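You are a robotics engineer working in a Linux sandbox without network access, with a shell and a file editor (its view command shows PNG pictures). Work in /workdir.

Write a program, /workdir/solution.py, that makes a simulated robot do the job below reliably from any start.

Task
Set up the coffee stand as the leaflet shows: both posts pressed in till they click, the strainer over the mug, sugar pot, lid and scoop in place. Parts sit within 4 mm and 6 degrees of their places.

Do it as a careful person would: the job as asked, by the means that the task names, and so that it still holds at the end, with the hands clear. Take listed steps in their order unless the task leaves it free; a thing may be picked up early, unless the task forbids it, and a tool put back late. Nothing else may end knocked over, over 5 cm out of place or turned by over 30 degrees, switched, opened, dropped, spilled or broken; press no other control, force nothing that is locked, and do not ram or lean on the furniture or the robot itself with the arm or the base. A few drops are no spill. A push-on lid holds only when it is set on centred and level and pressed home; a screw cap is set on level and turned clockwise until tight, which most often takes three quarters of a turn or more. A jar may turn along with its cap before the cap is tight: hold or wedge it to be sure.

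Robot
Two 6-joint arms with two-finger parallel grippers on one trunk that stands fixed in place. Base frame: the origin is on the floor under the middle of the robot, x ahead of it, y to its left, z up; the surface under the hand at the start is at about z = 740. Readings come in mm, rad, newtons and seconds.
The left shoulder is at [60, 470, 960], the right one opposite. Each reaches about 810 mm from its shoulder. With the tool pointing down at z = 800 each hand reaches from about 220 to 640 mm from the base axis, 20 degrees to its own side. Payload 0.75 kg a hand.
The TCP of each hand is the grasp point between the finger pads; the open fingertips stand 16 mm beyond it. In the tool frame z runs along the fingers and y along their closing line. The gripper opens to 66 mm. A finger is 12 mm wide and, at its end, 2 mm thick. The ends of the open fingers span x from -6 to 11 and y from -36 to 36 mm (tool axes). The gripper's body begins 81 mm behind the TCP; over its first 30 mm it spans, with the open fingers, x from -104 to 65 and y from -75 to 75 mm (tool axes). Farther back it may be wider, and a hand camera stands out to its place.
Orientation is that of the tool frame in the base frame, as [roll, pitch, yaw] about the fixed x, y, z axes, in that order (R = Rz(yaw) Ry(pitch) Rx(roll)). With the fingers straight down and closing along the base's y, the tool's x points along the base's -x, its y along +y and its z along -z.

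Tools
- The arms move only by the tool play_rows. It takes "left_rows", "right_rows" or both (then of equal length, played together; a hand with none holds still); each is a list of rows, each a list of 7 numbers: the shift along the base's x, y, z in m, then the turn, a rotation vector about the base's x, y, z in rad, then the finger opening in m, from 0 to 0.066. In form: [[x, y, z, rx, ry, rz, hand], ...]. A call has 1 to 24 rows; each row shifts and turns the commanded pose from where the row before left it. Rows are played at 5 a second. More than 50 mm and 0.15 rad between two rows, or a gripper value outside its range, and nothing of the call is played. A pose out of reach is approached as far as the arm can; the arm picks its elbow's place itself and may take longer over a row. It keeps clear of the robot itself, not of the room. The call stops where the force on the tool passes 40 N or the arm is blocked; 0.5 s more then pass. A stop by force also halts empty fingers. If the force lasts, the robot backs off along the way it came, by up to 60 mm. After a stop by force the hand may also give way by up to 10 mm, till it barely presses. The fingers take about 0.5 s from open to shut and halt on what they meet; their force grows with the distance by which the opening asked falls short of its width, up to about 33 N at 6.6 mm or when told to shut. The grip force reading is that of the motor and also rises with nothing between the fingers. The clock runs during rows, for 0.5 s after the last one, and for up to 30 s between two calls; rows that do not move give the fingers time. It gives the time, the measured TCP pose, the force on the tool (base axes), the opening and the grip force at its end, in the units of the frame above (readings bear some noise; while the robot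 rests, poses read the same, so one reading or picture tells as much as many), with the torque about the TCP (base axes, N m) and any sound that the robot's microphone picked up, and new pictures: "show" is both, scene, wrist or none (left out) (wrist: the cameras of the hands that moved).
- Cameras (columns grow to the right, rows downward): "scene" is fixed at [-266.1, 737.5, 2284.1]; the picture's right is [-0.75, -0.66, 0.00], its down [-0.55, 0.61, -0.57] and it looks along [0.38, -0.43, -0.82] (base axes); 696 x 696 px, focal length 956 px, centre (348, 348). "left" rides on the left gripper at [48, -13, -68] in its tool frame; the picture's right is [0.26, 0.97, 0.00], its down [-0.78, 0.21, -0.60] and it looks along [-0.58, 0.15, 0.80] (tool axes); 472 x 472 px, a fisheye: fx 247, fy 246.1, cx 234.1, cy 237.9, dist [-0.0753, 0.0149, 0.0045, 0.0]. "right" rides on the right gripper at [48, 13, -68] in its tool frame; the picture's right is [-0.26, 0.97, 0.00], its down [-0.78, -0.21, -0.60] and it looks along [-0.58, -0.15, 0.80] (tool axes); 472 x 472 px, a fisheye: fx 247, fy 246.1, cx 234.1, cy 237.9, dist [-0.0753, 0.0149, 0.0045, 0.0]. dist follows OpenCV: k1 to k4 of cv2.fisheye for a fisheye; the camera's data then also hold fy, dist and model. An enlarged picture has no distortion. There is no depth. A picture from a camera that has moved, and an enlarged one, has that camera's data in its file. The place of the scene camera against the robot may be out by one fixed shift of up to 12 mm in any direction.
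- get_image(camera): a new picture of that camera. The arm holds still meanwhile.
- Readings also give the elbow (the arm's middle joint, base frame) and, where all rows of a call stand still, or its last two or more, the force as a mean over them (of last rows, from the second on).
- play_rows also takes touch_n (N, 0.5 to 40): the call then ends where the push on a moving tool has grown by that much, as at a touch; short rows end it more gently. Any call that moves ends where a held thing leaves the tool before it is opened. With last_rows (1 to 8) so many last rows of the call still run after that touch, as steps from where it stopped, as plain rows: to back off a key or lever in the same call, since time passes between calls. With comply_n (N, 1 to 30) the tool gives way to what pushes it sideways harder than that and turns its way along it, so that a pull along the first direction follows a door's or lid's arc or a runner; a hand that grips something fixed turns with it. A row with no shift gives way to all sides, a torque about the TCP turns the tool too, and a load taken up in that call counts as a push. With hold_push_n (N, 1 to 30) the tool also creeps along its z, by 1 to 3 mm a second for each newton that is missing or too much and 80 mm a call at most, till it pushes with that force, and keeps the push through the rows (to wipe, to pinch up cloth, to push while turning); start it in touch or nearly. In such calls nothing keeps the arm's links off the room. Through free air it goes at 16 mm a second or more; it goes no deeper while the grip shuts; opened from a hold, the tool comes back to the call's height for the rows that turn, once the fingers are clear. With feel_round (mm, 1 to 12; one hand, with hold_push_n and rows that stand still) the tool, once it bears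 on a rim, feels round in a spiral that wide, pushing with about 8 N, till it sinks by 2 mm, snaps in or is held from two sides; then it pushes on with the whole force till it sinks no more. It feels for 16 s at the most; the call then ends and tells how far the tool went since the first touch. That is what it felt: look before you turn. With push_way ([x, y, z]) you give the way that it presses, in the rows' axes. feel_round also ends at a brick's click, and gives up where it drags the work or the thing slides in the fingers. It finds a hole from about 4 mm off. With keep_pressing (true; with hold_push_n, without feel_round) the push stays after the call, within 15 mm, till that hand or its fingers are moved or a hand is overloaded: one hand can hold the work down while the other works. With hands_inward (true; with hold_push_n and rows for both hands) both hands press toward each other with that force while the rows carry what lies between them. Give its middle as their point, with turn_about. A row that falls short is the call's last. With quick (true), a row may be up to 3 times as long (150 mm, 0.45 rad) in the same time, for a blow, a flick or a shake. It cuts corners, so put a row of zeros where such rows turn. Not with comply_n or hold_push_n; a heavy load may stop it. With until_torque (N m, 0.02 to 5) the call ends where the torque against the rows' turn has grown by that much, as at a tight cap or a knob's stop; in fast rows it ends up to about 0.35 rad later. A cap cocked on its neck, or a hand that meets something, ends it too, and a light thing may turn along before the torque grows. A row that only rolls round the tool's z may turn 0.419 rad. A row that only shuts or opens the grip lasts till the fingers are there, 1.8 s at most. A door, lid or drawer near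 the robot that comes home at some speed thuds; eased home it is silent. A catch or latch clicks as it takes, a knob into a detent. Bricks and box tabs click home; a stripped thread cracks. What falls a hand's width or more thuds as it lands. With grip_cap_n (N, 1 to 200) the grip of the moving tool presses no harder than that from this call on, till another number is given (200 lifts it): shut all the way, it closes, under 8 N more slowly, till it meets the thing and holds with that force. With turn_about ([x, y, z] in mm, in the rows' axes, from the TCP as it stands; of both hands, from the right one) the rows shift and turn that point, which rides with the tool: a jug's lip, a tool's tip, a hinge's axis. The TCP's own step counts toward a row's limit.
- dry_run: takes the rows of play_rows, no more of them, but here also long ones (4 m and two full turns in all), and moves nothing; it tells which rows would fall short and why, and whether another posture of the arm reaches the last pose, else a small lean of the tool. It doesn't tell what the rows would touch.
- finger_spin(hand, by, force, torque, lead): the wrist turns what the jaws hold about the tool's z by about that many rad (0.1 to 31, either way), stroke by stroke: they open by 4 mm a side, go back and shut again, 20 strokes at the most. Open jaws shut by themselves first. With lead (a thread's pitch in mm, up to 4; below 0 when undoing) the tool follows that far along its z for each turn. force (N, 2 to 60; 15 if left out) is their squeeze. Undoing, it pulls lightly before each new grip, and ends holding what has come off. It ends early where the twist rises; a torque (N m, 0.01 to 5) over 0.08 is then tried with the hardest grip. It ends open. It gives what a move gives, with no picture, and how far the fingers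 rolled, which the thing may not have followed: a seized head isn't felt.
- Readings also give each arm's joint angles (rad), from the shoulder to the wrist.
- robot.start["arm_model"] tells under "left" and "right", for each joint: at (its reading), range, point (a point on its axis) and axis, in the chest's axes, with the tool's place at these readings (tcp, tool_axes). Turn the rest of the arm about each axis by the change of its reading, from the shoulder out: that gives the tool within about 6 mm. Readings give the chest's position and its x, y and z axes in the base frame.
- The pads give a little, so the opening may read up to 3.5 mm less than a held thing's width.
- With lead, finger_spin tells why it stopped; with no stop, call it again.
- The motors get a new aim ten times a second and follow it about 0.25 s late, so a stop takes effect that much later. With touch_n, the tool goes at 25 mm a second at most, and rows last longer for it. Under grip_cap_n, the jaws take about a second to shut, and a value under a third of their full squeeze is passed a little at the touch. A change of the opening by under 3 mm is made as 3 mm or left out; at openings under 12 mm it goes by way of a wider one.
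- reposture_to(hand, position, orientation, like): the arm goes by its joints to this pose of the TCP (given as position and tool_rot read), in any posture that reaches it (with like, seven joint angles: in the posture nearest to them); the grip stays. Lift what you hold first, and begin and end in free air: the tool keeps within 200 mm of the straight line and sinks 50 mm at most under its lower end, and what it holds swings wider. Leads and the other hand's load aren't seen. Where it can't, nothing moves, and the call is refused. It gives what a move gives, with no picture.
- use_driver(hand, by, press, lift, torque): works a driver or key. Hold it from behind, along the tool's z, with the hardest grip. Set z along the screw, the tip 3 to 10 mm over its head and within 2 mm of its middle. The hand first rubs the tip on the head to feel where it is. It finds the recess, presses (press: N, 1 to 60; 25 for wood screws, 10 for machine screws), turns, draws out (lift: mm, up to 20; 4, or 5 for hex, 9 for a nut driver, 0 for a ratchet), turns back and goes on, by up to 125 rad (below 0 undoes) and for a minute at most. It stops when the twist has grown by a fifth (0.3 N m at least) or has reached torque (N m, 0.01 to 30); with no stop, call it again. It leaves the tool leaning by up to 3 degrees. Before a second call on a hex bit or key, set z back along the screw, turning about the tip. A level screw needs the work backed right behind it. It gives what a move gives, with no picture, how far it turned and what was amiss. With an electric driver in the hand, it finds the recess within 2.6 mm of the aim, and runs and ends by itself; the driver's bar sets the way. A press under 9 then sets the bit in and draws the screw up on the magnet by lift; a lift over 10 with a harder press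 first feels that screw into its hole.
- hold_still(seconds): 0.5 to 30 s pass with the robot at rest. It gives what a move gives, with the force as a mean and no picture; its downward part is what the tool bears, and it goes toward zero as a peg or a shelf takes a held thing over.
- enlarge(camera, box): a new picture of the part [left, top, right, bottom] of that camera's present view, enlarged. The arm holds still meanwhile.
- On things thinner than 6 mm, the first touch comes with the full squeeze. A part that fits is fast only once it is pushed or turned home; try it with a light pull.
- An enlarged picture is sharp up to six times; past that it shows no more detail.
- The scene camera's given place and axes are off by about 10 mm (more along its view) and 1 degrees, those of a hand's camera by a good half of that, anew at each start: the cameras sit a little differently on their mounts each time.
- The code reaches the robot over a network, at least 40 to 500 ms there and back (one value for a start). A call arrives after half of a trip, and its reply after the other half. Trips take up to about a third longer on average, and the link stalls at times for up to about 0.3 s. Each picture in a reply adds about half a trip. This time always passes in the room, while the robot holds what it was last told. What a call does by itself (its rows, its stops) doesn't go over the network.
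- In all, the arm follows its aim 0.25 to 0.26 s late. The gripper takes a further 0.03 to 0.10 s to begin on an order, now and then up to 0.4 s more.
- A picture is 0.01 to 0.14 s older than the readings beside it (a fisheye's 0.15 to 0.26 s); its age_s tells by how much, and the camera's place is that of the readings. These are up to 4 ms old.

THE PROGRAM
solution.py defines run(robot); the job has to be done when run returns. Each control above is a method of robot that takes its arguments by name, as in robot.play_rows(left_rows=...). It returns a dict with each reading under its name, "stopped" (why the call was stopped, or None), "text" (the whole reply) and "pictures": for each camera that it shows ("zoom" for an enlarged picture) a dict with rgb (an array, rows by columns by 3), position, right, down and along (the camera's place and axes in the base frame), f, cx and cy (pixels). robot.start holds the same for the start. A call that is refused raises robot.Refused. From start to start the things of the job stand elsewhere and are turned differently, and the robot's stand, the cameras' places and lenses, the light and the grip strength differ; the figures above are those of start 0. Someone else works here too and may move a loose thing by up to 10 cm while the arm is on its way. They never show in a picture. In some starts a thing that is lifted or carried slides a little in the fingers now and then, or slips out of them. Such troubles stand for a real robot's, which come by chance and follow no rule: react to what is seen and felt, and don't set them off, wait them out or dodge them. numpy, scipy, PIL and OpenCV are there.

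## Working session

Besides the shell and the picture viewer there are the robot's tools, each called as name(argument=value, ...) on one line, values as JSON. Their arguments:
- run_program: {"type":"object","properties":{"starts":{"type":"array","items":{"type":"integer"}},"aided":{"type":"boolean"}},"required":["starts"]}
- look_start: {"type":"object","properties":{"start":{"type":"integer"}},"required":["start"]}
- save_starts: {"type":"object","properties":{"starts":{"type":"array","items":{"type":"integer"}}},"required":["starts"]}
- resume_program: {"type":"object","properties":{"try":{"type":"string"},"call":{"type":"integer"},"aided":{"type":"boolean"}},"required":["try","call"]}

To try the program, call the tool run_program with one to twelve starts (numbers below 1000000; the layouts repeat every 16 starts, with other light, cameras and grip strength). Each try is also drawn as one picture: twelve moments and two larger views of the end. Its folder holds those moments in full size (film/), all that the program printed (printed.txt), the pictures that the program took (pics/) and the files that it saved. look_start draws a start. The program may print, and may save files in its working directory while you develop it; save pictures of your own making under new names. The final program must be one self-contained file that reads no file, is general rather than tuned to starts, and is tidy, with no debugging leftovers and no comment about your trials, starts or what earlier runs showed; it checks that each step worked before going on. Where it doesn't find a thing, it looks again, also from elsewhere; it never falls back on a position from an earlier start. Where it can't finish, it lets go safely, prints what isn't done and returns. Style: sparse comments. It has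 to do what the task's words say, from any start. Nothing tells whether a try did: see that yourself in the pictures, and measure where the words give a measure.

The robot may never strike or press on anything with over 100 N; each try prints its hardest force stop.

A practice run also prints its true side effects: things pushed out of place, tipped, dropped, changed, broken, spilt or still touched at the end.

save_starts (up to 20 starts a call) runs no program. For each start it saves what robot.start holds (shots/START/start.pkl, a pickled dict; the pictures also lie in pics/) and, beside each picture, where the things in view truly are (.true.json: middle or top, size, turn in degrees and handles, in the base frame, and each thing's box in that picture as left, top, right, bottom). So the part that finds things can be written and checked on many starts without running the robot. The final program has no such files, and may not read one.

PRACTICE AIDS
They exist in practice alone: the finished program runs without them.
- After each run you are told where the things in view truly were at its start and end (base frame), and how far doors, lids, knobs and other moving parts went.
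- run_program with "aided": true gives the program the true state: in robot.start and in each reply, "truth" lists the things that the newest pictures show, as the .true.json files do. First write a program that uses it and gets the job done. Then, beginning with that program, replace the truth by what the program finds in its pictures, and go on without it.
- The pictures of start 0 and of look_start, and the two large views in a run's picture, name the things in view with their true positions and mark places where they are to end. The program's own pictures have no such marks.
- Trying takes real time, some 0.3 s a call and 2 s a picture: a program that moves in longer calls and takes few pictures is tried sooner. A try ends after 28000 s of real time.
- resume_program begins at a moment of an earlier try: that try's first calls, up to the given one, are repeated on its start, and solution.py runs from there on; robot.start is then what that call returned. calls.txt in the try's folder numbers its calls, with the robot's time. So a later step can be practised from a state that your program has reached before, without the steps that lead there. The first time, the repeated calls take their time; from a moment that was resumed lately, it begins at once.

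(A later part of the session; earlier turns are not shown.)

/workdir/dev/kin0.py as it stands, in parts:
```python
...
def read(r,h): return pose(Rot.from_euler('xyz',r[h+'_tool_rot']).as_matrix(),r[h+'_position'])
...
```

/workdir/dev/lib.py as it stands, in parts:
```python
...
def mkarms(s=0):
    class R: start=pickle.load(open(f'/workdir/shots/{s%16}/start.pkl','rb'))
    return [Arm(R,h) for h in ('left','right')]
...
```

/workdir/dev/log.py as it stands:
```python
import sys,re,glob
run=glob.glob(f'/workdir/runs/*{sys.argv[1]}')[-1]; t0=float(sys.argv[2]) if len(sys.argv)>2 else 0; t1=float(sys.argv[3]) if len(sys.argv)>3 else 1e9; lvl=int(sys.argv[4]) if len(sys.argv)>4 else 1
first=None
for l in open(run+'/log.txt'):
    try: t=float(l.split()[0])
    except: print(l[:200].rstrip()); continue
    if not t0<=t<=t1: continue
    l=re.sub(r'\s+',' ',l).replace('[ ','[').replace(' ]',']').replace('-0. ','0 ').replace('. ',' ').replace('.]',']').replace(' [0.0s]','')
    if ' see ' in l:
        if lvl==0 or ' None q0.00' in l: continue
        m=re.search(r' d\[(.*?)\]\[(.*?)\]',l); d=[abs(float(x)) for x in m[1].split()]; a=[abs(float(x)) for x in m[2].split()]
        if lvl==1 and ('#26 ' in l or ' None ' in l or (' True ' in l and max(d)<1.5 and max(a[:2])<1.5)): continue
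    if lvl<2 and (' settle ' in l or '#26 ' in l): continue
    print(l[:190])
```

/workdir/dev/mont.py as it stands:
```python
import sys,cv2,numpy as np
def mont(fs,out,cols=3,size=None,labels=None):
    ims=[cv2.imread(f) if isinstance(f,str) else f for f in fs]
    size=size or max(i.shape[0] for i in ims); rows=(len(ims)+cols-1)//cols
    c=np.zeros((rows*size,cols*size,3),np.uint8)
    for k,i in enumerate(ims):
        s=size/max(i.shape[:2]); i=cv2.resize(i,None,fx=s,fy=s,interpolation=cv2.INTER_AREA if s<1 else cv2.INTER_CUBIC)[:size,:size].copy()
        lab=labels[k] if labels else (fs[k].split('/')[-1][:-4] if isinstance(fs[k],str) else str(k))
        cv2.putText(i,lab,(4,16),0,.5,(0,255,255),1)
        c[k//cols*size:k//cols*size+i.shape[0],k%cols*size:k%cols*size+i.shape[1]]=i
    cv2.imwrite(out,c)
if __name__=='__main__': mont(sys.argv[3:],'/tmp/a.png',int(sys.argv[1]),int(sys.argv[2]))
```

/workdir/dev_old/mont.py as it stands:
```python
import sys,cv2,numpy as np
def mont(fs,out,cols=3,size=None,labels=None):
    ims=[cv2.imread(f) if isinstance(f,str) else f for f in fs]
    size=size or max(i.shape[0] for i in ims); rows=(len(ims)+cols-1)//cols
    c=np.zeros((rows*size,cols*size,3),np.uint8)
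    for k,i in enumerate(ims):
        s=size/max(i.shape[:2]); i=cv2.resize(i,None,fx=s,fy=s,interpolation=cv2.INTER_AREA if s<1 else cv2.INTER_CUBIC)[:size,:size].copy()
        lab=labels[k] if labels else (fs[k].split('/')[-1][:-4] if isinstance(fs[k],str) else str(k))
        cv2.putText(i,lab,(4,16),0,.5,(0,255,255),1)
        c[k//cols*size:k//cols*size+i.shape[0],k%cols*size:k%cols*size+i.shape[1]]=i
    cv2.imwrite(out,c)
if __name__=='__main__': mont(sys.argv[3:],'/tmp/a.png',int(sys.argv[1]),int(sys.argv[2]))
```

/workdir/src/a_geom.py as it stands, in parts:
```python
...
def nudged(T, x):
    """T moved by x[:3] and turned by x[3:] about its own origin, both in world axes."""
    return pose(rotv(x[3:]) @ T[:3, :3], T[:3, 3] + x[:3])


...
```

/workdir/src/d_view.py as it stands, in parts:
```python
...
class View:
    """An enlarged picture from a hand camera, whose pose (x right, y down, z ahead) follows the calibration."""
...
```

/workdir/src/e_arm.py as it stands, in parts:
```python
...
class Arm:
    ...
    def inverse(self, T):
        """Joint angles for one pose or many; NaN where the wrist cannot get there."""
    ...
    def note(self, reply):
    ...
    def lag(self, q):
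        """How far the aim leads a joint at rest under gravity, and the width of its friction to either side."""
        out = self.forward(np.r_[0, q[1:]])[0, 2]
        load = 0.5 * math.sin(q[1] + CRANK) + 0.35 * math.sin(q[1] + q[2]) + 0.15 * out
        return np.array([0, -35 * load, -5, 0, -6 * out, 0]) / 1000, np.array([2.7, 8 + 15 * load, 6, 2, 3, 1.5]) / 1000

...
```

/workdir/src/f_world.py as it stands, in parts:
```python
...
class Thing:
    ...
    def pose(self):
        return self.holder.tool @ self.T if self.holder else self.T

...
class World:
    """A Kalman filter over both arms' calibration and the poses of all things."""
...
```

```bash
cd /workdir && python3 dev/log.py 011_start14 0 500 1; python3 dev/log.py 011_start1 0 660 1
```

```text
 69.0 #28 see lid p28 True q0.85 c37 d[-1.6 0.9 -2.1][0.2 0.1 -0.4] err[2.7 1.9 -0.2] true[424.0, -164.0, 753.0] yaw-61/3 tilt0/0 
 69.0 #28 see strainer p28 True q0.93 c59 d[-2.3 -0.8 2.5][0 -0.2 -0] err[2.2 2.5 1] true[528.0, -33.0, 796.0] yaw-56/-56 tilt0/0 
 80.6 #35 grip 0 -> 53.5 f[-12.1 4.2 2.9] 
 83.1 #37 PLAN mug left cost1.4 w55.5 gc0.0 lean46>46 to base[417.3 160.9 758.1] 
 87.0 #39 see base p39 True q0.92 c128 d[-0.7 -2 -0.1][0.1 0 0.2] err[1.9 3.6 -0.1] true[449.0, 149.0, 752.0] yaw-12/-12 tilt0/0 
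 109.0 #55 entry 2.1 [-4.8 3.2 1.6] 
 110.8 #56 down 1.2 [-1 0.6 6.3] 
 110.8 #57 seen [1.3 -0.5 0.9 0 0 -0] 
 112.9 #58 grip 66.0 -> 66.0 f[1.6 -0.6 2.6] 
 116.3 #60 ===== mug True 
 116.3 #60 PLAN pot left cost0.1 w49 gc0.0 lean10>10 to base[525.7 119 757.9] [0.1s] 
 120.8 #62 see lid p62 True q0.98 c41 d[1.8 1.4 0.3][0.1 -0.1 1.2] err[2.2 2.1 -0.1] true[424.0, -164.0, 753.0] yaw-61/4 tilt0/0 
 130.7 #69 see pot p69 False q0.04 c287 d[0 0 0.5][0 0 0] err[-37 68.6 0] true[366.0, -80.0, 763.0] yaw118/12 tilt0/0 
 130.7 #70 find pot True 1.64 [0.2s] 
 130.7 #70 the pot lies elsewhere 
 130.7 #70 PLAN pot left cost0.3 w49 gc0.0 lean20>20 to base[524.8 118.5 757.9] [0.1s] 
 134.4 #73 see pot p73 True q0.90 c179 d[-2 2 -0.9][-0.1 0 -3.5] err[1.7 1.2 -0.8] true[366.0, -80.0, 763.0] yaw118/7 tilt0/0 
 149.9 #82 grip 0 -> 46.9 f[-5.2 9.4 2.4] 
 152.3 #84 PLAN pot left cost0.1 w49 gc0.0 lean20>20 to base[524.8 118.6 757.9] [0.1s] 
 156.2 #86 see base p86 True q0.99 c106 d[-1.5 -0.4 0.5][-0.3 0.3 -0] err[0.7 3.4 0.2] true[449.0, 149.0, 752.0] yaw-12/-12 tilt0/0 
 178.2 #102 entry 4.0 [-6.5 3.9 2.7] 
 195.8 #103 felt -0.3 [0.5 -1.1 7.3] ight_contact_force: [-0.2, 0.3, 0.2] | right_mean force: [0.18, -0.02, 0.0] | right_wrist_torque: [0.02, 0.02, -0.02] | right_opening: 66.0 | right_gripp
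 198.3 #104 down -0.6 [-14.8 8.1 18.2] 
 198.3 #105 see base p105 True q0.66 c139 d[-1.7 0.4 -2.1][-0.5 0.3 0] err[4.5 1 -1.5] true[444.0, 152.0, 752.0] yaw-12/-12 tilt0/1 
 198.3 #105 seen [-0.7 0.8 1.4 0 0 0.5] 
 200.3 #106 grip 65.0 -> 64.5 f[-10 4.7 10] 
 203.4 #108 ===== pot True 
 203.4 #108 PLAN lid right cost3.1 w15.8 gc0.0 lean0>0 to None[295 -5 740] [0.3s] 
 225.9 #120 grip 0 -> 14.5 f[0.4 0.8 4.7] 
 228.2 #122 PLAN lid right cost3.1 w15.8 gc0.0 lean1>0 to None[295 -5 740] [0.5s] 
 242.3 #128 grip 29.8 -> 29.5 f[-3.6 -5.8 4] 
 244.9 #130 see lid p130 True q0.86 c187 d[2 -0.4 1.1][0.1 0 0] err[3.5 1.5 0.3] true[293.0, -6.0, 753.0] yaw76/140 tilt0/0 
 244.9 #130 PLAN lid left cost0.1 w15.8 gc0.0 lean10>10 to pot[521.4 119.4 798.6] [0.1s] 
 255.9 #135 see lid p135 True q0.91 c185 d[-2.3 -0.3 -0.4][0 -0.1 -0] err[2.2 1.4 0] true[293.0, -6.0, 753.0] yaw76/140 tilt0/0 
 276.7 #148 grip 0 -> 14.5 f[-4 7.7 2.1] 
 279.2 #150 PLAN lid left cost0.0 w15.8 gc0.0 lean10>10 to pot[521.7 119.8 798.6] 
 283.0 #152 see base p152 True q0.99 c95 d[-2.4 3 0.9][0.5 0 0.2] err[2.5 0.8 0.1] true[444.0, 153.0, 752.0] yaw-12/-12 tilt0/0 
 283.0 #152 see pot p152 True q0.84 c44 d[2 -0.8 0.3][-0.4 -0.5 -0] err[3.6 1 2] true[519.0, 119.0, 781.0] yaw131/19 tilt0/1 
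 296.0 #162 entry -0.3 [-8.2 6.2 1.6] 
 297.2 #163 down 0.1 [8.4 -6.6 -0.8] 
 297.2 #164 seen [-0.6 0.5 -0.7 -0.1 0 3] 
 299.3 #165 grip 29.8 -> 29.5 f[9.6 -7.5 -1.5] 
 302.0 #167 ===== lid True 
 302.0 #167 PLAN scoop left cost7.7 w30 gc2.5 lean41>60 to base[536.1 172.4 750.4] [4.1s] 
 315.0 #172 see scoop p172 True q0.75 c176 d[1 -0.8 1.5][-0.4 0 0.5] err[-0.4 3.7 -0] true[664.0, 436.0, 746.0] yaw171/172 tilt90/90 
 327.3 #179 grip 0 -> 26.8 f[7.8 1.9 -3.2] 
 329.7 #181 see scoop* p181 True q0.84 c171 d[1.1 -1.3 1.2][-0.1 -2.2 -0] err[-0.5 4.3 -0.2] true[664.0, 434.0, 770.0] yaw171/169 tilt90/89 
 329.7 #181 PLAN scoop left cost4.4 w30 gc0.0 lean41>60 to base[535.7 172.9 750.3] [1.0s] 
 341.7 #184 see base p184 True q0.83 c54 d[-1.4 1.8 -2][0.3 0.1 -0.1] err[1 2.1 -0.4] true[444.0, 153.0, 752.0] yaw-12/-12 tilt0/0 
 359.2 #197 entry 9.3 [-10.8 1.6 2.5] 
 361.2 #198 down -0.7 [-0.1 0.6 3.1] 
 361.2 #199 seen [0.3 0.4 -0.9 0 0 0] 
 363.4 #200 grip 44 -> 44.4 f[2.3 -0.2 1.9] 
 366.1 #202 PLAN scoop left cost0.4 w30 gc0.3 lean10>10 to base[535.1 173.6 750.2] 
 390.6 #215 grip 0 -> 27.7 f[4.3 -3.1 -0.2] 
 393.0 #217 see scoop* p217 True q0.97 c242 d[0.6 -2.8 0.9][-1.6 -0.2 0.9] err[1 3.6 0.3] true[535.0, 171.0, 827.0] yaw19/20 tilt1/1 
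 393.0 #217 PLAN scoop left cost0.1 w30 gc0.0 lean10>9 to base[534.7 173.6 749.4] 
 414.3 #232 entry 9.5 [-7.5 4.3 0.7] 
 416.4 #233 down 1.0 [10.9 -6 0.6] 
 416.4 #234 seen [0.5 2.6 0.4 0 0 0] 
 418.5 #235 grip 46.0 -> 45.5 f[9.9 -5.5 -0.7] 
 421.4 #237 ===== scoop True 
 421.4 #237 PLAN post_b left cost0.1 w17.2 gc0.0 lean10>10 to base[465.5 151.4 749.9] [0.3s] 
 426.8 #239 see block p239 True q0.96 c74 d[-0.5 1.5 -0.2][-0.1 -0.1 0.2] err[-0.2 4.8 0] true[623.0, 362.0, 751.0] yaw-76/104 tilt0/0 
 426.8 #240 see post_b p240 True q0.89 c71 d[-0.9 0.1 1.7][0.2 0.1 0] err[-2.2 4 0.9] true[609.0, 421.0, 827.0] yaw-76/104 tilt0/0 
 441.0 #247 grip 0 -> 16.5 f[-2.3 0.2 3.7] 
 443.5 #249 PLAN post_b left cost0.0 w17.2 gc0.0 lean10>10 to base[465.5 151 749.7] 
 463.0 #261 entry 9.0 [-7 4.8 -0.5] 
 465.1 #262 down 2.9 [4.1 -3.5 10.9] 
 466.9 #263 TEXT heard: snap 
 466.9 #263 press 12 1.3 [2.2 -2.7 17.9] None False 
 468.8 #264 press 20 -0.9 [3.6 -4.3 19.6] None False 
 470.6 #265 press 28 -10.7 [6.2 -6.5 19] None False 
 472.5 #266 press 35 -16.9 [8.9 -7.9 20.4] None False 
 472.5 #266 rque: [-0.06, -0.16, -0.03] | left_opening: 16.5 | left_gripper_force: 32.8 | left_joint angles: [0.679, 0.599, 0.0, 1.414, -0.016, 1.004, 0.084] | left_elbow: [230.0, 332.8, 117
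 474.4 #268 see post_b* p268 False q0.41 c24 d[0 0 0][0 0 0] err[-8.4 7.6 -17.3] true[466.0, 148.0, 829.0] yaw-100/78 tilt0/2 
 474.4 #268 see post_b* p268 False q0.38 c24 d[0 0 0][0 0 0] err[-8.4 7.6 -17.3] true[466.0, 148.0, 829.0] yaw-100/78 tilt0/2 
 474.4 #268 seen [-11.4 6.1 -17.1 0 0 1.6] 
 476.5 #269 grip 33.2 -> 33.4 f[1.9 -1.3 2.8] 
 480.2 #271 see post_b p271 False q0.38 c39 d[0 0 0][0 0 0] err[-8.8 7.6 -17.4] true[466.0, 148.0, 829.0] yaw-100/78 tilt0/2 
 480.2 #271 PLAN post_b left cost0.0 w17.2 gc0.0 lean2>0 to base[466.3 151 749.7] [0.1s] 
 485.1 #274 see post_b p274 False q0.11 c30 d[0 0 0][0 0 0] err[-8.9 7.5 -17.2] true[466.0, 148.0, 829.0] yaw-100/78 tilt0/2 
 485.1 #275 find post_b False 0.83 [0.1s] 
 485.1 #275 lost post_b 
 490.5 #277 find post_b False 0.83 [0.1s] 
 500.0 #281 find post_b False 0.83 [0.3s] 
 82.3 #37 grip 0 -> 54.0 f[5 5.5 -0.8] 
 84.5 #39 PLAN mug right cost0.1 w55.5 gc0.0 lean10>10 to base[363.9 33 757.9] 
 110.6 #57 entry 3.5 [-5.9 -8.8 0.2] 
 112.3 #58 down 0.1 [0.2 -0.3 8.3] 
 112.3 #59 seen [1 0.6 0.3 0 0 -0] 
 114.2 #60 grip 66.0 -> 66.1 f[0.9 1.1 3.3] 
 117.2 #62 ===== mug True 
 117.2 #62 PLAN pot right cost0.3 w49 gc0.0 lean20>20 to base[475.6 2.1 758] [0.1s] 
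 122.0 #64 see mug p64 False q0.38 c105 d[0 0 0][0 0 0] err[0.4 -1.9 0.2] true[363.0, 25.0, 786.0] yaw-6/-6 tilt0/0 
 122.0 #65 see pot p65 True q0.88 c161 d[-1.1 2 -0.5][0.1 0.1 -3.3] err[-3.4 -3.6 -0.1] true[479.0, -387.0, 763.0] yaw140/1 tilt0/0 
 141.0 #77 grip 0 -> 46.8 f[-2.2 -0.1 4.2] 
 143.2 #79 PLAN pot right cost0.1 w49 gc0.0 lean20>20 to base[476 2.1 757.8] [0.1s] 
 172.9 #100 entry 4.4 [-4 -5.5 1.7] 
 190.5 #101 felt -0.8 [0.9 0.6 7.7] 81] | right_contact_force: [5.3, 5.0, 7.9] | right_mean force: [0.91, 0.6, 7.69] | right_wrist_torque: [-0.1, -0.12, 0.1] | right_opening: 46.8 | right_gr
 192.7 #102 down -0.9 [-4.4 -6.6 13.4] 
 192.7 #103 see base p103 False q0.50 c109 d[0 0 -0.2][-0.1 0.2 -0] err[1.1 -2.4 0] true[398.0, 31.0, 752.0] yaw-7/-6 tilt0/0 
 192.7 #103 seen [0 -2.7 -0.8 0 0 -1] 
 194.6 #104 grip 65.0 -> 64.7 f[-3.2 -5.2 9.2] 
 197.5 #106 see pot p106 True q0.95 c121 d[0.8 2.2 0.7][-0.2 0 0] err[2.2 -2 -0.5] true[474.0, 1.0, 781.0] yaw70/-67 tilt0/0 
 197.5 #106 ===== pot True 
 197.5 #106 PLAN lid left cost1.2 w15.8 gc0.0 lean35>35 to pot[476.1 -1 798] [0.1s] 
 208.4 #111 see lid p111 False q0.47 c138 d[0 0 0][0 0 0] err[1.1 -4.7 0] true[624.0, 67.0, 753.0] yaw-119/0 tilt0/0 
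 208.4 #112 find lid True 1.62 [0.4s] 
 211.8 #114 see lid p114 False q0.40 c254 d[0 0 -0][0 0.1 -0] err[0.1 -3.8 0] true[624.0, 67.0, 753.0] yaw-119/3 tilt0/0 
 211.8 #115 see lid p114 False q0.36 c252 d[0 0 0.3][0 0 -0] err[5.5 -6.9 0] true[624.0, 67.0, 753.0] yaw-119/13 tilt0/0 
 211.8 #115 find lid True 1.10 [0.5s] 
 217.5 #118 see lid p118 False q0.35 c295 d[0 0 0][0 0 0] err[5.5 -6.9 0] true[624.0, 67.0, 753.0] yaw-119/13 tilt0/0 
 217.5 #119 find lid False 1.10 [0.3s] 
 217.5 #119 lost lid 
 221.8 #121 see lid p121 True q0.99 c44 d[-2.6 1.1 3.8][0.6 1.1 0] err[2 -4.8 -0] true[624.0, 67.0, 753.0] yaw-119/0 tilt0/0 
 221.8 #121 find lid True 1.75 [0.2s] 
 221.8 #121 PLAN lid left cost1.5 w15.8 gc0.0 lean41>41 to pot[476 -1 798] [0.1s] 
 225.6 #124 see lid p124 True q0.91 c159 d[-1.4 0.3 1.9][-0.1 -0.2 -1.2] err[-0.3 -4 0.1] true[624.0, 67.0, 753.0] yaw-119/-1 tilt0/0 
 228.3 #126 see lid p126 False q0.36 c258 d[0 0 -0.1][0 0.1 -0] err[-0.3 -4 0] true[624.0, 67.0, 753.0] yaw-119/-1 tilt0/0 
 228.3 #127 see lid p126 False q0.33 c255 d[0 0 0.1][-0.1 0 0] err[3.9 -7.7 0] true[624.0, 67.0, 753.0] yaw-119/26 tilt0/0 
 228.3 #127 find lid True 1.06 [0.7s] 
 235.8 #130 see lid p130 False q0.42 c291 d[0 0 0][0 0 0] err[3.9 -7.7 0] true[624.0, 67.0, 753.0] yaw-119/26 tilt0/0 
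 235.8 #131 find lid False 1.06 [0.3s] 
 235.8 #131 lost lid 
 240.0 #133 see lid p133 True q0.99 c44 d[-3.6 1.6 5.3][0.5 1.1 0.1] err[0.8 -4.4 -0] true[624.0, 67.0, 753.0] yaw-119/0 tilt0/0 
 240.0 #133 find lid True 1.73 [0.2s] 
 240.0 #133 PLAN lid left cost1.2 w15.8 gc0.0 lean35>35 to pot[476 -0.9 798] 
 246.2 #138 see lid p138 False q0.33 c255 d[0 0 -0.1][0 0 -0] err[-0.4 -4 0] true[624.0, 67.0, 753.0] yaw-119/6 tilt0/0 
 246.2 #139 see lid p138 False q0.33 c251 d[0 0 0.3][0 0 0] err[6 -6.8 0] true[624.0, 67.0, 753.0] yaw-119/7 tilt0/0 
 246.2 #139 find lid True 1.01 [0.6s] 
 250.7 #142 see lid p142 False q0.33 c292 d[0 0 0][0 0 0] err[6 -6.8 0] true[624.0, 67.0, 753.0] yaw-119/7 tilt0/0 
 250.7 #143 find lid False 1.01 [0.2s] 
 250.7 #143 lost lid 
 254.9 #145 see lid p145 True q0.99 c44 d[-2.8 1.2 4.1][0.6 1.1 0] err[1.4 -5.2 -0] true[624.0, 67.0, 753.0] yaw-119/0 tilt0/0 
 254.9 #145 find lid True 1.75 [0.2s] 
 254.9 #145 PLAN lid left cost1.5 w15.8 gc0.0 lean41>41 to pot[476 -0.9 798] [0.1s] 
 258.6 #148 see lid p148 True q0.92 c160 d[-0.9 0.4 2.3][-0.1 -0.2 1.2] err[-0.6 -4.2 0.2] true[624.0, 67.0, 753.0] yaw-119/1 tilt0/0 
 261.3 #150 see lid p150 False q0.35 c260 d[0 0 -0.2][0 0 0] err[-0.6 -4.2 0] true[624.0, 67.0, 753.0] yaw-119/1 tilt0/0 
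 261.3 #151 see lid p150 False q0.39 c254 d[0 0 0.1][-0.1 -0.1 -0] err[4.2 -7.6 0] true[624.0, 67.0, 753.0] yaw-119/20 tilt0/0 
 261.3 #151 find lid True 1.03 [0.6s] 
 267.9 #154 see lid p154 False q0.40 c292 d[0 0 0][0 0 0] err[4.2 -7.6 0] true[624.0, 67.0, 753.0] yaw-119/20 tilt0/0 
 267.9 #155 find lid False 1.03 [0.3s] 
 267.9 #155 lost lid 
 272.2 #157 see lid p157 True q0.99 c39 d[-3.8 1.7 5.6][0.6 1.1 0.1] err[0 -4.8 -0] true[624.0, 67.0, 753.0] yaw-119/0 tilt0/0 
 272.2 #157 find lid True 1.69 [0.2s] 
 272.2 #157 PLAN lid left cost1.2 w15.8 gc0.0 lean35>35 to pot[476 -0.9 798] [0.1s] 
 278.4 #162 see lid p162 False q0.39 c255 d[0 0 -0.1][0 0 -0] err[-0.4 -3.9 0] true[624.0, 67.0, 753.0] yaw-119/6 tilt0/0 
 278.4 #163 see lid p162 False q0.35 c251 d[0 0 0.2][0 0 -0] err[5.1 -6.4 0] true[624.0, 67.0, 753.0] yaw-119/12 tilt0/0 
 278.4 #163 find lid True 1.03 [0.6s] 
 286.5 #168 see lid p168 False q0.36 c291 d[0 0 0][0 0 0] err[5.1 -6.4 0] true[624.0, 67.0, 753.0] yaw-119/12 tilt0/0 
 286.5 #169 find lid False 1.03 [0.4s] 
 286.5 #169 lost lid 
 290.8 #171 see lid p171 True q0.99 c44 d[-3.1 1.3 4.6][0.4 1 0] err[0 -4.4 -0] true[624.0, 67.0, 753.0] yaw-119/0 tilt0/0 
 290.8 #171 find lid True 1.72 [0.2s] 
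 290.8 #171 PLAN lid left cost1.2 w15.8 gc0.0 lean35>35 to pot[476 -0.9 798] 
 294.3 #174 see lid p174 True q0.91 c138 d[-0.1 0.1 1.6][-0.1 -0.1 6.4] err[-0.7 -3.9 0.1] true[624.0, 67.0, 753.0] yaw-119/7 tilt0/0 
 297.0 #176 see lid p176 False q0.38 c255 d[0 0 -0.1][0 0 0] err[-0.7 -3.9 0] true[624.0, 67.0, 753.0] yaw-119/7 tilt0/0 
 297.0 #177 see lid p176 False q0.32 c247 d[0 0 0.2][0 0 0] err[5.6 -6.7 0] true[624.0, 67.0, 753.0] yaw-119/15 tilt0/0 
 297.0 #177 find lid True 1.02 [0.5s] 
 302.6 #180 see lid p180 False q0.34 c291 d[0 0 0][0 0 0] err[5.6 -6.7 0] true[624.0, 67.0, 753.0] yaw-119/15 tilt0/0 
 302.6 #181 find lid False 1.02 [0.3s] 
 302.6 #181 lost lid 
 306.8 #183 see lid p183 True q0.99 c44 d[-2.8 1.2 4.1][0.6 1.1 0.1] err[0.9 -4.8 -0] true[624.0, 67.0, 753.0] yaw-119/0 tilt0/0 
 306.8 #183 find lid True 1.74 [0.2s] 
 306.8 #183 PLAN lid left cost1.5 w15.8 gc0.0 lean41>41 to pot[475.9 -0.9 798] [0.1s] 
 313.1 #188 see lid p188 True q0.74 c264 d[0 0 1.8][-0.1 -0.2 -4.4] err[-0.6 -4.6 0.3] true[624.0, 67.0, 753.0] yaw-119/-10 tilt0/0 
 322.9 #193 grip 0 -> 14.6 f[-10.8 5.4 2.6] 
 325.3 #195 PLAN lid left cost0.7 w15.8 gc0.0 lean41>41 to pot[476 -0.9 798] [0.1s] 
 328.6 #197 see base p197 True q0.96 c56 d[-4.3 0.4 0.6][0.1 0.1 -0] err[0.2 -1.5 0.1] true[397.0, 30.0, 752.0] yaw-7/-7 tilt0/0 
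 328.6 #197 see pot p197 True q0.91 c62 d[-1.6 -1.5 -0.1][-0.2 0.1 -0.1] err[-0.4 -2.3 0.1] true[474.0, 1.0, 781.0] yaw70/-67 tilt0/0 
 338.4 #205 entry 0.8 [-7.7 6.4 2.1] 
 340.5 #206 down 0.9 [8.9 -6.6 -2.7] 
 340.5 #207 seen [-0.1 0.3 0.5 0 0 0.3] 
 342.4 #208 grip 29.8 -> 29.4 f[5 -3.9 -2.6] 
 345.0 #210 ===== lid True 
 345.0 #210 PLAN scoop left cost10.7 w12 gc0.4 lean12>12 to None[345 368.1 746] [7.4s] 
 356.7 #213 see scoop p213 True q0.70 c121 d[-2 0.4 -1.6][0.1 0.3 3.7] err[1.4 -1.6 -0.7] true[662.0, 350.0, 746.0] yaw35/-146 tilt90/90 
 374.6 #225 grip 0 -> 10.6 f[-9.3 0.6 10.4] 
 377.0 #227 PLAN scoop left cost9.6 w12 gc0.0 lean11>12 to None[345 368.1 746] [2.2s] 
 394.8 #233 grip 22 -> 18.8 f[-10 1.9 27.9] 
 397.4 #235 PLAN scoop left cost6.6 w12 gc0.0 lean20>20 to None[294 -85 746] [2.0s] 
 402.2 #238 see scoop p238 True q0.75 c110 d[-0.6 -3.6 -1.2][-1 -0.2 -0] err[-0.1 0 -1] true[343.0, 421.0, 746.0] yaw180/-0 tilt90/90 
 405.2 #240 see scoop p240 True q0.68 c186 d[0 -2 1.3][-0.5 -0.3 0.1] err[-1.4 -0.3 -0.4] true[343.0, 421.0, 746.0] yaw180/0 tilt90/90 
 413.6 #245 grip 0 -> 10.4 f[-2.5 -2.9 14.8] 
 416.1 #247 PLAN scoop left cost7.2 w12 gc0.0 lean20>21 to None[295 -53.1 746] [1.5s] 
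 432.6 #253 grip 26 -> 25.5 f[-2.1 4.2 2.6] 
 435.2 #255 see scoop p255 True q0.72 c110 d[1.1 1.4 -3.1][0.8 0 -0.7] err[0 5.3 -0.7] true[296.0, -110.0, 746.0] yaw0/180 tilt90/90 
 435.2 #255 PLAN scoop right cost4.0 w12 gc0.2 lean46>44 to base[485.2 54.1 750.4] [2.0s] 
 448.5 #260 see scoop p260 True q0.57 c138 d[-1.5 -2.4 -0.3][-0.3 0.2 -0] err[-1.1 3.4 -0.6] true[296.0, -110.0, 746.0] yaw0/179 tilt90/90 
 451.6 #262 see scoop p262 False q0.44 c212 d[0 0 0.5][-0.1 -0.1 0] err[-1.1 3.4 0] true[296.0, -110.0, 746.0] yaw0/180 tilt90/90 
 451.6 #263 find scoop False 1.60 [0.4s] 
 451.6 #263 lost scoop 
 458.1 #265 see scoop p265 True q0.98 c41 d[-0.5 -0.2 2.7][-0.1 0 -0] err[-1.9 -1.2 -0.1] true[296.0, -110.0, 746.0] yaw0/-1 tilt90/90 
 458.1 #265 find scoop True 1.80 [0.2s] 
 458.1 #265 PLAN scoop left cost5.1 w12 gc0.0 lean20>20 to None[345 471.9 746] [1.4s] 
 480.9 #278 grip 0 -> 10.4 f[-3.1 8.1 2.5] 
 483.3 #280 see scoop* p280 True q0.87 c119 d[0.2 -1.7 0.6][0.1 0.9 -0.1] err[-1.7 -0.4 0.7] true[298.0, -114.0, 771.0] yaw-1/-2 tilt90/90 
 483.3 #280 PLAN scoop left cost4.7 w12 gc0.0 lean20>20 to None[345 368.1 746] [1.5s] 
 499.5 #286 STOP play_rows stopped in row 1 (left hand): the force on the tool passed its limit at 42 N (the readings are from after the stop); the commanded pose is now the measured one 
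 499.5 #286 grip 26 -> 25.5 f[-12.4 0.3 21.9] 
 502.1 #288 PLAN scoop left cost1.3 w12 gc0.0 lean35>55 to base[485.6 54.2 750.3] 
 506.3 #291 see scoop p291 True q0.95 c132 d[-0.3 -2.1 -0.2][-0.3 0.1 -0.2] err[1.4 -0.1 -0.1] true[345.0, 418.0, 746.0] yaw-180/-180 tilt90/90 
 524.6 #303 grip 0 -> 10.4 f[1.2 0.8 8.8] 
 526.8 #305 PLAN scoop left cost0.9 w12 gc0.0 lean36>55 to base[485.7 53.9 750.3] 
 536.2 #308 see base p308 True q0.86 c132 d[-0.5 -1.2 1.5][-0.2 -0.1 -0.2] err[-0.4 -1 0.3] true[397.0, 30.0, 752.0] yaw-7/-7 tilt0/0 
 560.5 #326 entry 10.4 [-7.8 3.3 4.3] 
 562.7 #327 down -0.5 [1.7 0 4.2] 
 562.7 #328 seen [0.1 -0.4 -1.6 0 0 -0] 
 564.5 #329 grip 26 -> 26.3 f[0.9 -0.4 2.2] 
 567.3 #331 ===== scoop True 
 567.3 #331 PLAN post_b left cost0.1 w17.2 gc0.0 lean10>10 to base[419.1 26.1 750.1] [0.2s] 
 572.6 #333 see block p333 True q0.99 c74 d[1.2 2.9 0.5][0.2 -0.2 0.2] err[0.3 -2.3 -0] true[550.0, 376.0, 751.0] yaw-87/93 tilt0/0 
 572.6 #334 see post_b p334 True q0.93 c68 d[-0.5 0.1 1.8][0.1 -0.2 0] err[-0.4 -2.2 0.8] true[547.0, 436.0, 827.0] yaw-87/93 tilt0/0 
 592.6 #346 grip 0 -> 16.5 f[-6.9 0.8 -0] 
 595.0 #348 PLAN post_b left cost0.0 w17.2 gc0.0 lean10>10 to base[418.9 25.8 749.9] 
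 601.8 #351 see base p351 True q0.96 c92 d[-0.1 0.9 -1.7][0.4 0.1 0.2] err[-0.8 -1.1 -0.5] true[397.0, 30.0, 752.0] yaw-7/-7 tilt0/0 
 626.7 #370 entry 7.6 [-6.5 8.3 -0.7] 
 628.7 #371 down 3.2 [7.8 -7.6 1.1] 
 630.5 #372 TEXT heard: snap 
 630.5 #372 press 12 1.4 [1.9 -2 17.8] None False 
 632.3 #373 press 20 -1.6 [7.6 -9.3 20.3] None False 
 634.1 #374 press 28 -9.7 [4.1 -5.4 19.8] None False 
 635.9 #375 press 35 -18.8 [9 -11 24.4] None False 
 635.9 #375 ing: 16.5 | left_gripper_force: 33.4 | left_joint angles: [0.894, 0.782, 0.0, 1.082, -0.014, 1.155, 0.14] | left_elbow: [219.2, 272.0, 1131.0] | right_position: [317.0, -495.9, 1
 637.6 #377 see post_b* p377 False q0.22 c20 d[0 0 0][0 0 0] err[-8.7 5.8 -19.2] true[420.0, 28.0, 829.0] yaw-129/52 tilt0/3 
 637.6 #377 see post_b* p377 False q0.27 c23 d[0 0 0][0 0 0] err[-8.7 5.8 -19.2] true[420.0, 28.0, 829.0] yaw-129/52 tilt0/3 
 637.6 #377 seen [-11.1 9.2 -18.8 0 0 1] 
 639.7 #378 grip 33.2 -> 33.6 f[2.5 -2.5 2.4] 
 643.3 #380 see post_b p380 False q0.42 c49 d[0 0 0][0 0 0] err[-8.6 5.3 -18.8] true[420.0, 28.0, 829.0] yaw-129/52 tilt0/3 
 643.3 #380 PLAN post_b left cost0.0 w17.2 gc0.0 lean7>10 to base[419.2 25.8 750.1] [0.1s] 
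 646.1 #383 see post_b p383 False q0.20 c22 d[0 0 0][0 0 0] err[-8.7 5.4 -18.9] true[420.0, 28.0, 829.0] yaw-129/52 tilt0/3 
 646.1 #384 find post_b False 0.79 [0.7s] 
 646.1 #384 lost post_b 
 657.2 #388 find post_b False 0.79 [0.6s] 
```

```bash
cd /workdir && export OMP_NUM_THREADS=1 OPENBLAS_NUM_THREADS=1 && cat >> dev/lib.py <<'E'
def dbg(run): return pickle.load(open(glob.glob(f'/workdir/runs/*{run}')[-1]+'/dbg.pkl','rb'))
def aims(run):
    S=dbg(run); arms=dict(zip(('left','right'),mkarms())); C={}; out=[]; last={}
    for i,(n,k,r,p) in enumerate(S['replies']):
        if n=='reposture_to': C[k['hand']]=pose(Rotation.from_euler('xyz',k['orientation']).as_matrix(),k['position']); arms[k['hand']].note(r); last[k['hand']]=(arms[k['hand']].inverse(C[k['hand']]),arms[k['hand']].q)
        if n!='play_rows': continue
        for side,a in arms.items():
            if side+'_rows' in k and C.get(side) is not None:
                for row in k[side+'_rows']: C[side]=nudged(C[side],np.r_[np.array(row[:3])*1000,row[3:6]])
                a.note(r)
                if r['stopped']: C[side]=a.read
                elif 'hold_push_n' in k: C[side]=None; continue
                aim=a.inverse(C[side]); out.append(dict(i=i+1,side=side,aim=aim,q=a.q,aim0=last[side][0],q0=last[side][1],rows=len(k[side+'_rows']),stopped=r['stopped'],force=a.force,t=r['clock'],arm=a)); last[side]=(aim,a.q)
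    return out
def snap(run,call,name=None,k=0):
    run=glob.glob(f'/workdir/runs/*{run}')[-1]; S=_cache.setdefault(run,None) or _cache.__setitem__(run,pickle.load(open(run+'/dbg.pkl','rb'))) or _cache[run]
    s=[s for s in S['snaps'] if s[0]==call and name in (None,s[1])][k]; call,name,side,q,op,f,c,st,fit,r=s
    arms=mkarms(); w=World(arms); w.P=st['P'].astype(float)
    for a,x in zip(arms,st['arms']): a.offsets,a.camera,a.white,a.q,a.opening,a.grip=x
    for t in w.things:
        t.T,t.rest,h,sup,t.seat,t.depth=st['things'][t.name]; t.holder=h and arms[h=='right']; t.support=sup and getattr(w,sup)
        if h: t.holder.held=t
    a=arms[side=='right']; keep=a.q,a.opening; a.q,a.opening=q,op
    v=View(dict(f=f,cx=c[0],cy=c[1],rgb=cv2.imread(f'{run}/pics/{call:03d}_zoom.png')[:,:,::-1].copy()),a); a.q,a.opening=keep
    return w,v,getattr(w,name)
_cache={}
E
cat > /tmp/t.py <<'E'
exec(open('/workdir/dev/lib.py').read())
np.set_printoptions(precision=1)
for o in aims('011_start15'):
    if 43<=o['i']<=62 or 112<=o['i']<=133 or 236<=o['i']<=256:
        sag,fr=o['arm'].lag(o['q']); print(o['i'],o['rows'],'daim',(o['aim']-o['aim0'])*1e3,'dq',(o['q']-o['q0'])*1e3,'lead-sag',(o['aim']-o['q']-sag)*1e3,'fr',fr[:3]*1e3)
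E
python3 /tmp/t.py; ls runs/011_start15/pics | sed -n '50,60p'
```

```text
45 8 daim [  0.5  48.8  20.8  39.3 -56.  -62.9] dq [  0.8  52.5  14.9  36.9 -48.6 -63.2] lead-sag [  2.8   8.8  24.3  15.3 -13.9 -10.4] fr [ 2.7 20.6  6. ]
46 4 daim [  1.5 -37.4 -29.9   0.   -0.   -0. ] dq [ -0.5   0.8 -17.1   5.6  -7.1 -10.2] lead-sag [  4.7 -29.2  11.5   9.7  -6.7  -0.3] fr [ 2.7 20.7  6. ]
47 5 daim [ 1.2 -6.3 36.2  0.   0.   0. ] dq [ 1.2 -2.3 29.4  0.5  0.8  1.9] lead-sag [  4.8 -33.5  18.3   9.1  -7.6  -2.2] fr [ 2.7 20.6  6. ]
48 5 daim [  0.4  -2.6 -21.1   0.   -0.   -0. ] dq [ 1.7 -3.5 -3.5  2.2 -4.6  0.2] lead-sag [  3.4 -32.6   0.7   6.9  -3.   -2.3] fr [ 2.7 20.6  6. ]
50 5 daim [ -0.7  55.5 -11.9  -0.    0.    0. ] dq [ 0.4  8.3 -8.2  0.9 -1.2 -4.1] lead-sag [ 2.3 14.6 -3.   6.  -1.8  1.8] fr [ 2.7 20.7  6. ]
51 4 daim [-5.  -0.8 23.8  0.  -0.   0. ] dq [-0.7  3.1  3.  -5.3  2.4  8.1] lead-sag [-2.  10.7 17.8 11.3 -4.2 -6.4] fr [ 2.7 20.6  6. ]
52 4 daim [  5.7  -0.  -22.8  -0.    0.   -0. ] dq [ 0.5 -0.3 -2.3 -1.4 -4.9 -0.5] lead-sag [ 3.2 11.  -2.7 12.6  0.7 -5.9] fr [ 2.7 20.7  6. ]
53 4 daim [  1.2 -44.6  22.8  -0.    0.    0. ] dq [ 1.  -5.7 12.4  5.5  2.2 -6.2] lead-sag [  3.5 -28.    7.6   7.1  -1.5   0.3] fr [ 2.7 20.6  6. ]
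54 4 daim [ -6.4  44.4 -23.   -0.    0.    0. ] dq [-1.6 -0.8 -3.  -1.8 -3.3 -0.4] lead-sag [ -1.2  17.3 -12.4   8.9   1.8   0.7] fr [ 2.7 20.6  6. ]
56 4 daim [ 5.2  0.  15.6  0.   0.   0. ] dq [-0.6  2.1 -0.5  6.1  2.  -4. ] lead-sag [ 4.6 15.2  3.7  2.8 -0.2  4.7] fr [ 2.7 20.6  6. ]
57 4 daim [  0.    1.8 -17.8   0.    0.    0. ] dq [  1.1   3.6 -14.2  -0.1  -0.    6.2] lead-sag [ 3.5 13.5  0.1  2.9 -0.1 -1.5] fr [ 2.7 20.7  6. ]
58 5 daim [ -5.2 -43.1  20.9   0.    0.    0. ] dq [-0.7 -0.2  4.9 -6.5  2.2  0.4] lead-sag [ -1.1 -29.4  16.1   9.4  -2.4  -1.9] fr [ 2.7 20.7  6. ]
59 4 daim [ 6.5 -0.1  0.1  0.   0.   0. ] dq [ 2.3 -1.7  1.5 -2.2  0.4  6.1] lead-sag [  3.1 -27.8  14.7  11.6  -2.8  -8.1] fr [ 2.7 20.7  6. ]
60 4 daim [-5.2 43.3  0.   0.  -0.  -0. ] dq [ 0.1 -0.2  7.2  5.  -1.5 -6.7] lead-sag [-2.1 15.6  7.5  6.7 -1.3 -1.4] fr [ 2.7 20.6  6. ]
61 5 daim [  0.   19.  -22.1   0.   -0.   -0. ] dq [ -0.7  18.2 -11.9   2.3  -2.2   0.8] lead-sag [-1.4 16.4 -2.7  4.4  0.8 -2.1] fr [ 2.7 20.7  6. ]
62 3 daim [  5.3 -49.7  40.7  18.8 -32.5 -28.2] dq [ -0.3  -5.8  16.5  11.2 -16.9 -20.4] lead-sag [  4.2 -27.5  21.5  12.  -14.6  -9.9] fr [ 2.7 20.7  6. ]
114 8 daim [ -9.   39.2  55.1  -5.7 -99.8  20.1] dq [ -4.8  29.6  56.3  -7.6 -99.5  14.4] lead-sag [ -1.6  38.3  21.1   1.4 -13.    8.4] fr [ 2.7 19.6  6. ]
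115 4 daim [  0.    4.7 -15.   -0.   -0.1   0. ] dq [ 0.2  4.2 -0.9 -3.  -8.  10.7] lead-sag [-1.8 38.8  6.9  4.4 -5.  -2.3] fr [ 2.7 19.6  6. ]
116 4 daim [  7.4 -44.9  20.4  -0.1  -1.7   0.4] dq [ 1.3 -2.2  9.   2.9 -4.3 -4.8] lead-sag [ 4.3 -3.9 18.3  1.4 -2.4  2.8] fr [ 2.7 19.6  6. ]
117 4 daim [-6.6 -2.1  0.2  0.  -0.1 -0.1] dq [-0.2 -5.6  3.  -1.6  1.5 -0. ] lead-sag [-2.  -0.4 15.6  3.  -4.   2.8] fr [ 2.7 19.6  6. ]
118 4 daim [ -0.2  44.5 -13.7   0.1   1.8  -0.3] dq [-0.3  3.  -0.1  1.8 -0.2  0.4] lead-sag [-1.9 41.2  2.   1.3 -1.9  2. ] fr [ 2.7 19.6  6. ]
119 4 daim [-0.9  0.7 -2.5  0.  -0.  -0. ] dq [-0.7  4.5 -7.7  2.4  1.9 -2. ] lead-sag [-2.2 37.4  7.2 -1.1 -3.9  4. ] fr [ 2.7 19.6  6. ]
121 4 daim [  0.6   7.3  15.    2.3 -18.8 -10.6] dq [ -0.6  -0.   13.7   0.7 -22.8  -6.7] lead-sag [-1.1 44.7  8.5  0.5  0.1  0.1] fr [ 2.7 19.6  6. ]
122 4 daim [-2.2 -1.1  5.   0.   0.  -0. ] dq [ 0.2  6.2 -0.1 -1.3  3.8 -1.4] lead-sag [-3.5 37.4 13.6  1.8 -3.7  1.6] fr [ 2.7 19.6  6. ]
123 4 daim [ -0.4 -43.1  -5.3  -0.1  -2.1   0.4] dq [-2.5  0.  -1.4  3.5  0.2 -6. ] lead-sag [-1.5 -5.8  9.7 -1.8 -6.   7.9] fr [ 2.7 19.6  6. ]
124 4 daim [ 0.  -2.1  0.2 -0.  -0.1  0. ] dq [-0.2 -0.3 -2.5  0.4  0.8  1.2] lead-sag [-1.3 -7.6 12.4 -2.2 -6.9  6.6] fr [ 2.7 19.6  6. ]
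125 4 daim [ 0.  -1.   7.9  0.   0.1 -0. ] dq [-0.4 -2.4 -0.9  0.3 -0.4 -0.9] lead-sag [-0.9 -6.2 21.2 -2.5 -6.3  7.6] fr [ 2.7 19.6  6. ]
126 4 daim [ 0.   0.1  2.   0.   0.  -0. ] dq [-0.7 -3.5  8.7  1.  -6.9 -0.3] lead-sag [-0.2 -2.7 14.5 -3.5  0.7  7.9] fr [ 2.7 19.6  6. ]
128 4 daim [5.1 0.6 9.9 0.  0.2 0. ] dq [ 2.1 -2.5  3.3 -2.3  3.9  1. ] lead-sag [ 2.8  0.4 21.1 -1.2 -3.   6.9] fr [ 2.7 19.6  6. ]
129 4 daim [ -5.9  39.3 -20.8   0.1   1.4  -0.3] dq [-0.1  0.8 -2.2 -1.9  2.3  5.4] lead-sag [-3.  38.9  2.5  0.8 -3.9  1.1] fr [ 2.7 19.6  6. ]
130 4 daim [-0.   2.7 -4.1  0.   0.1 -0. ] dq [-0.4  1.5 -2.7  0.2 -2.5 -0.6] lead-sag [-2.6 40.2  1.1  0.6 -1.3  1.7] fr [ 2.7 19.6  6. ]
131 5 daim [-0.  19.  -9.9  0.   0.8 -0.1] dq [ -0.1  21.7 -19.5   1.8   7.4  -1.6] lead-sag [-2.6 37.7 10.7 -1.2 -8.   3.2] fr [ 2.7 19.6  6. ]
132 6 daim [  2.7 -17.7  16.7  -7.  -16.7  12.4] dq [ 3.8 -0.3  4.8 -8.4 -9.1 12.8] lead-sag [ -3.7  20.3  22.6   0.3 -15.7   2.8] fr [ 2.7 19.6  6. ]
238 8 daim [ -11.8   20.5   85.2    3.1 -107.     5.3] dq [  -8.8   19.2   89.5    1.9 -108.9    4.8] lead-sag [-4.5 28.5 -7.5  7.4  9.3  0.2] fr [ 2.7 19.9  6. ]
239 4 daim [  9.3   0.  -14.9  -0.    0.    0. ] dq [ 4.1  1.3 -0.8  2.7 -0.7  6.1] lead-sag [  0.7  27.3 -21.5   4.7   9.9  -6. ] fr [ 2.7 19.9  6. ]
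240 4 daim [ -9.2 -48.5  -0.2   0.   -0.    0. ] dq [-5.5 -0.2 -6.6  2.2  2.1 -6.3] lead-sag [ -2.9 -21.  -15.1   2.6   7.9   0.3] fr [ 2.7 19.9  6. ]
241 4 daim [ 7.9  0.  15.1  0.  -0.  -0. ] dq [ 4.  -4.7 11.5 -1.4 -6.9  4.2] lead-sag [  1.  -16.3 -11.5   4.   14.7  -3.9] fr [ 2.7 19.9  6. ]
243 4 daim [  1.3  56.9 -12.5  -9.9 -11.4  -8. ] dq [  0.2   7.7   0.1  -5.2  -9.4 -12.4] lead-sag [  2.1  32.9 -24.1  -0.7  12.7   0.5] fr [ 2.7 19.9  6. ]
244 4 daim [ 1.8  0.3 15.7 -0.   0.  -0. ] dq [ 2.5  2.5  7.  -3.8 -2.6  2.4] lead-sag [  1.4  30.6 -15.4   3.1  15.3  -1.9] fr [ 2.7 19.9  6. ]
245 4 daim [  1.4 -50.3 -12.   -0.    0.    0. ] dq [  0.8  -1.7 -11.8  -0.7   5.6  -3.4] lead-sag [  2.1 -18.  -15.5   3.8   9.8   1.5] fr [ 2.7 19.9  6. ]
246 4 daim [ 0.8 52.4  8.4 -0.  -0.   0. ] dq [ 0.8 14.7 -2.6  1.8  2.9 -0.2] lead-sag [ 2.1 19.7 -4.6  2.   6.8  1.6] fr [ 2.7 20.   6. ]
247 5 daim [ -7.1 -51.5   0.1   0.    0.    0. ] dq [ -2.7 -12.7  -2.8   0.1   0.5   0.3] lead-sag [ -2.3 -19.1  -1.7   1.9   6.4   1.3] fr [ 2.7 20.   6. ]
248 5 daim [ 7.1 47.8  2.4  0.   0.  -0. ] dq [ 1.   3.3  5.7 -1.   3.  -3.1] lead-sag [ 3.7 25.3 -5.   3.   3.3  4.5] fr [ 2.7 19.9  6. ]
250 4 daim [  2.1   2.  -15.9  -0.   -0.    0. ] dq [ 4.6  0.2 -3.6 -0.1 -3.8  6.2] lead-sag [  1.3  27.1 -17.3   3.    7.1  -1.7] fr [ 2.7 20.   6. ]
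251 4 daim [ -8.7 -48.4  17.9   0.   -0.   -0. ] dq [-1.7 -4.  10.7 -2.1 -3.9  3.1] lead-sag [ -5.7 -17.4 -10.1   5.1  11.   -4.8] fr [ 2.7 19.9  6. ]
252 4 daim [-0.5 -0.  -9.4 -0.  -0.  -0. ] dq [-3.2 -4.9 -0.3  3.6 -4.6 -6.9] lead-sag [ -3.  -12.5 -19.2   1.5  15.7   2.1] fr [ 2.7 19.9  6. ]
253 4 daim [ 5.6 42.3 15.4 -0.   0.   0. ] dq [ 2.   0.5  1.9 -2.1  1.5  3.1] lead-sag [ 0.6 29.2 -5.7  3.7 14.1 -1. ] fr [ 2.7 19.9  6. ]
254 4 daim [-5.4  2.1 -0.1  0.   0.  -0. ] dq [-0.3  2.6  3.7  2.1 -1.2 -3.4] lead-sag [-4.6 28.7 -9.5  1.6 15.3  2.3] fr [ 2.7 19.9  6. ]
255 5 daim [  0.   18.9 -19.3  -0.    0.   -0. ] dq [-0.6 20.  -9.6  0.4  1.6  1.1] lead-sag [ -4.   27.7 -19.2   1.2  13.6   1.2] fr [ 2.7 20.   6. ]
256 7 daim [  2.2   4.6  38.2   1.  -40.1  11.1] dq [ -0.8   2.7  16.3   0.5 -35.2   5.4] lead-sag [-1.  29.6  2.7  1.6  8.8  6.9] fr [ 2.7 20.   6. ]
079_zoom.png
083_zoom.json
083_zoom.png
085_zoom.json
085_zoom.png
086_zoom.json
086_zoom.png
089_zoom.json
089_zoom.png
091_zoom.json
091_zoom.png
```

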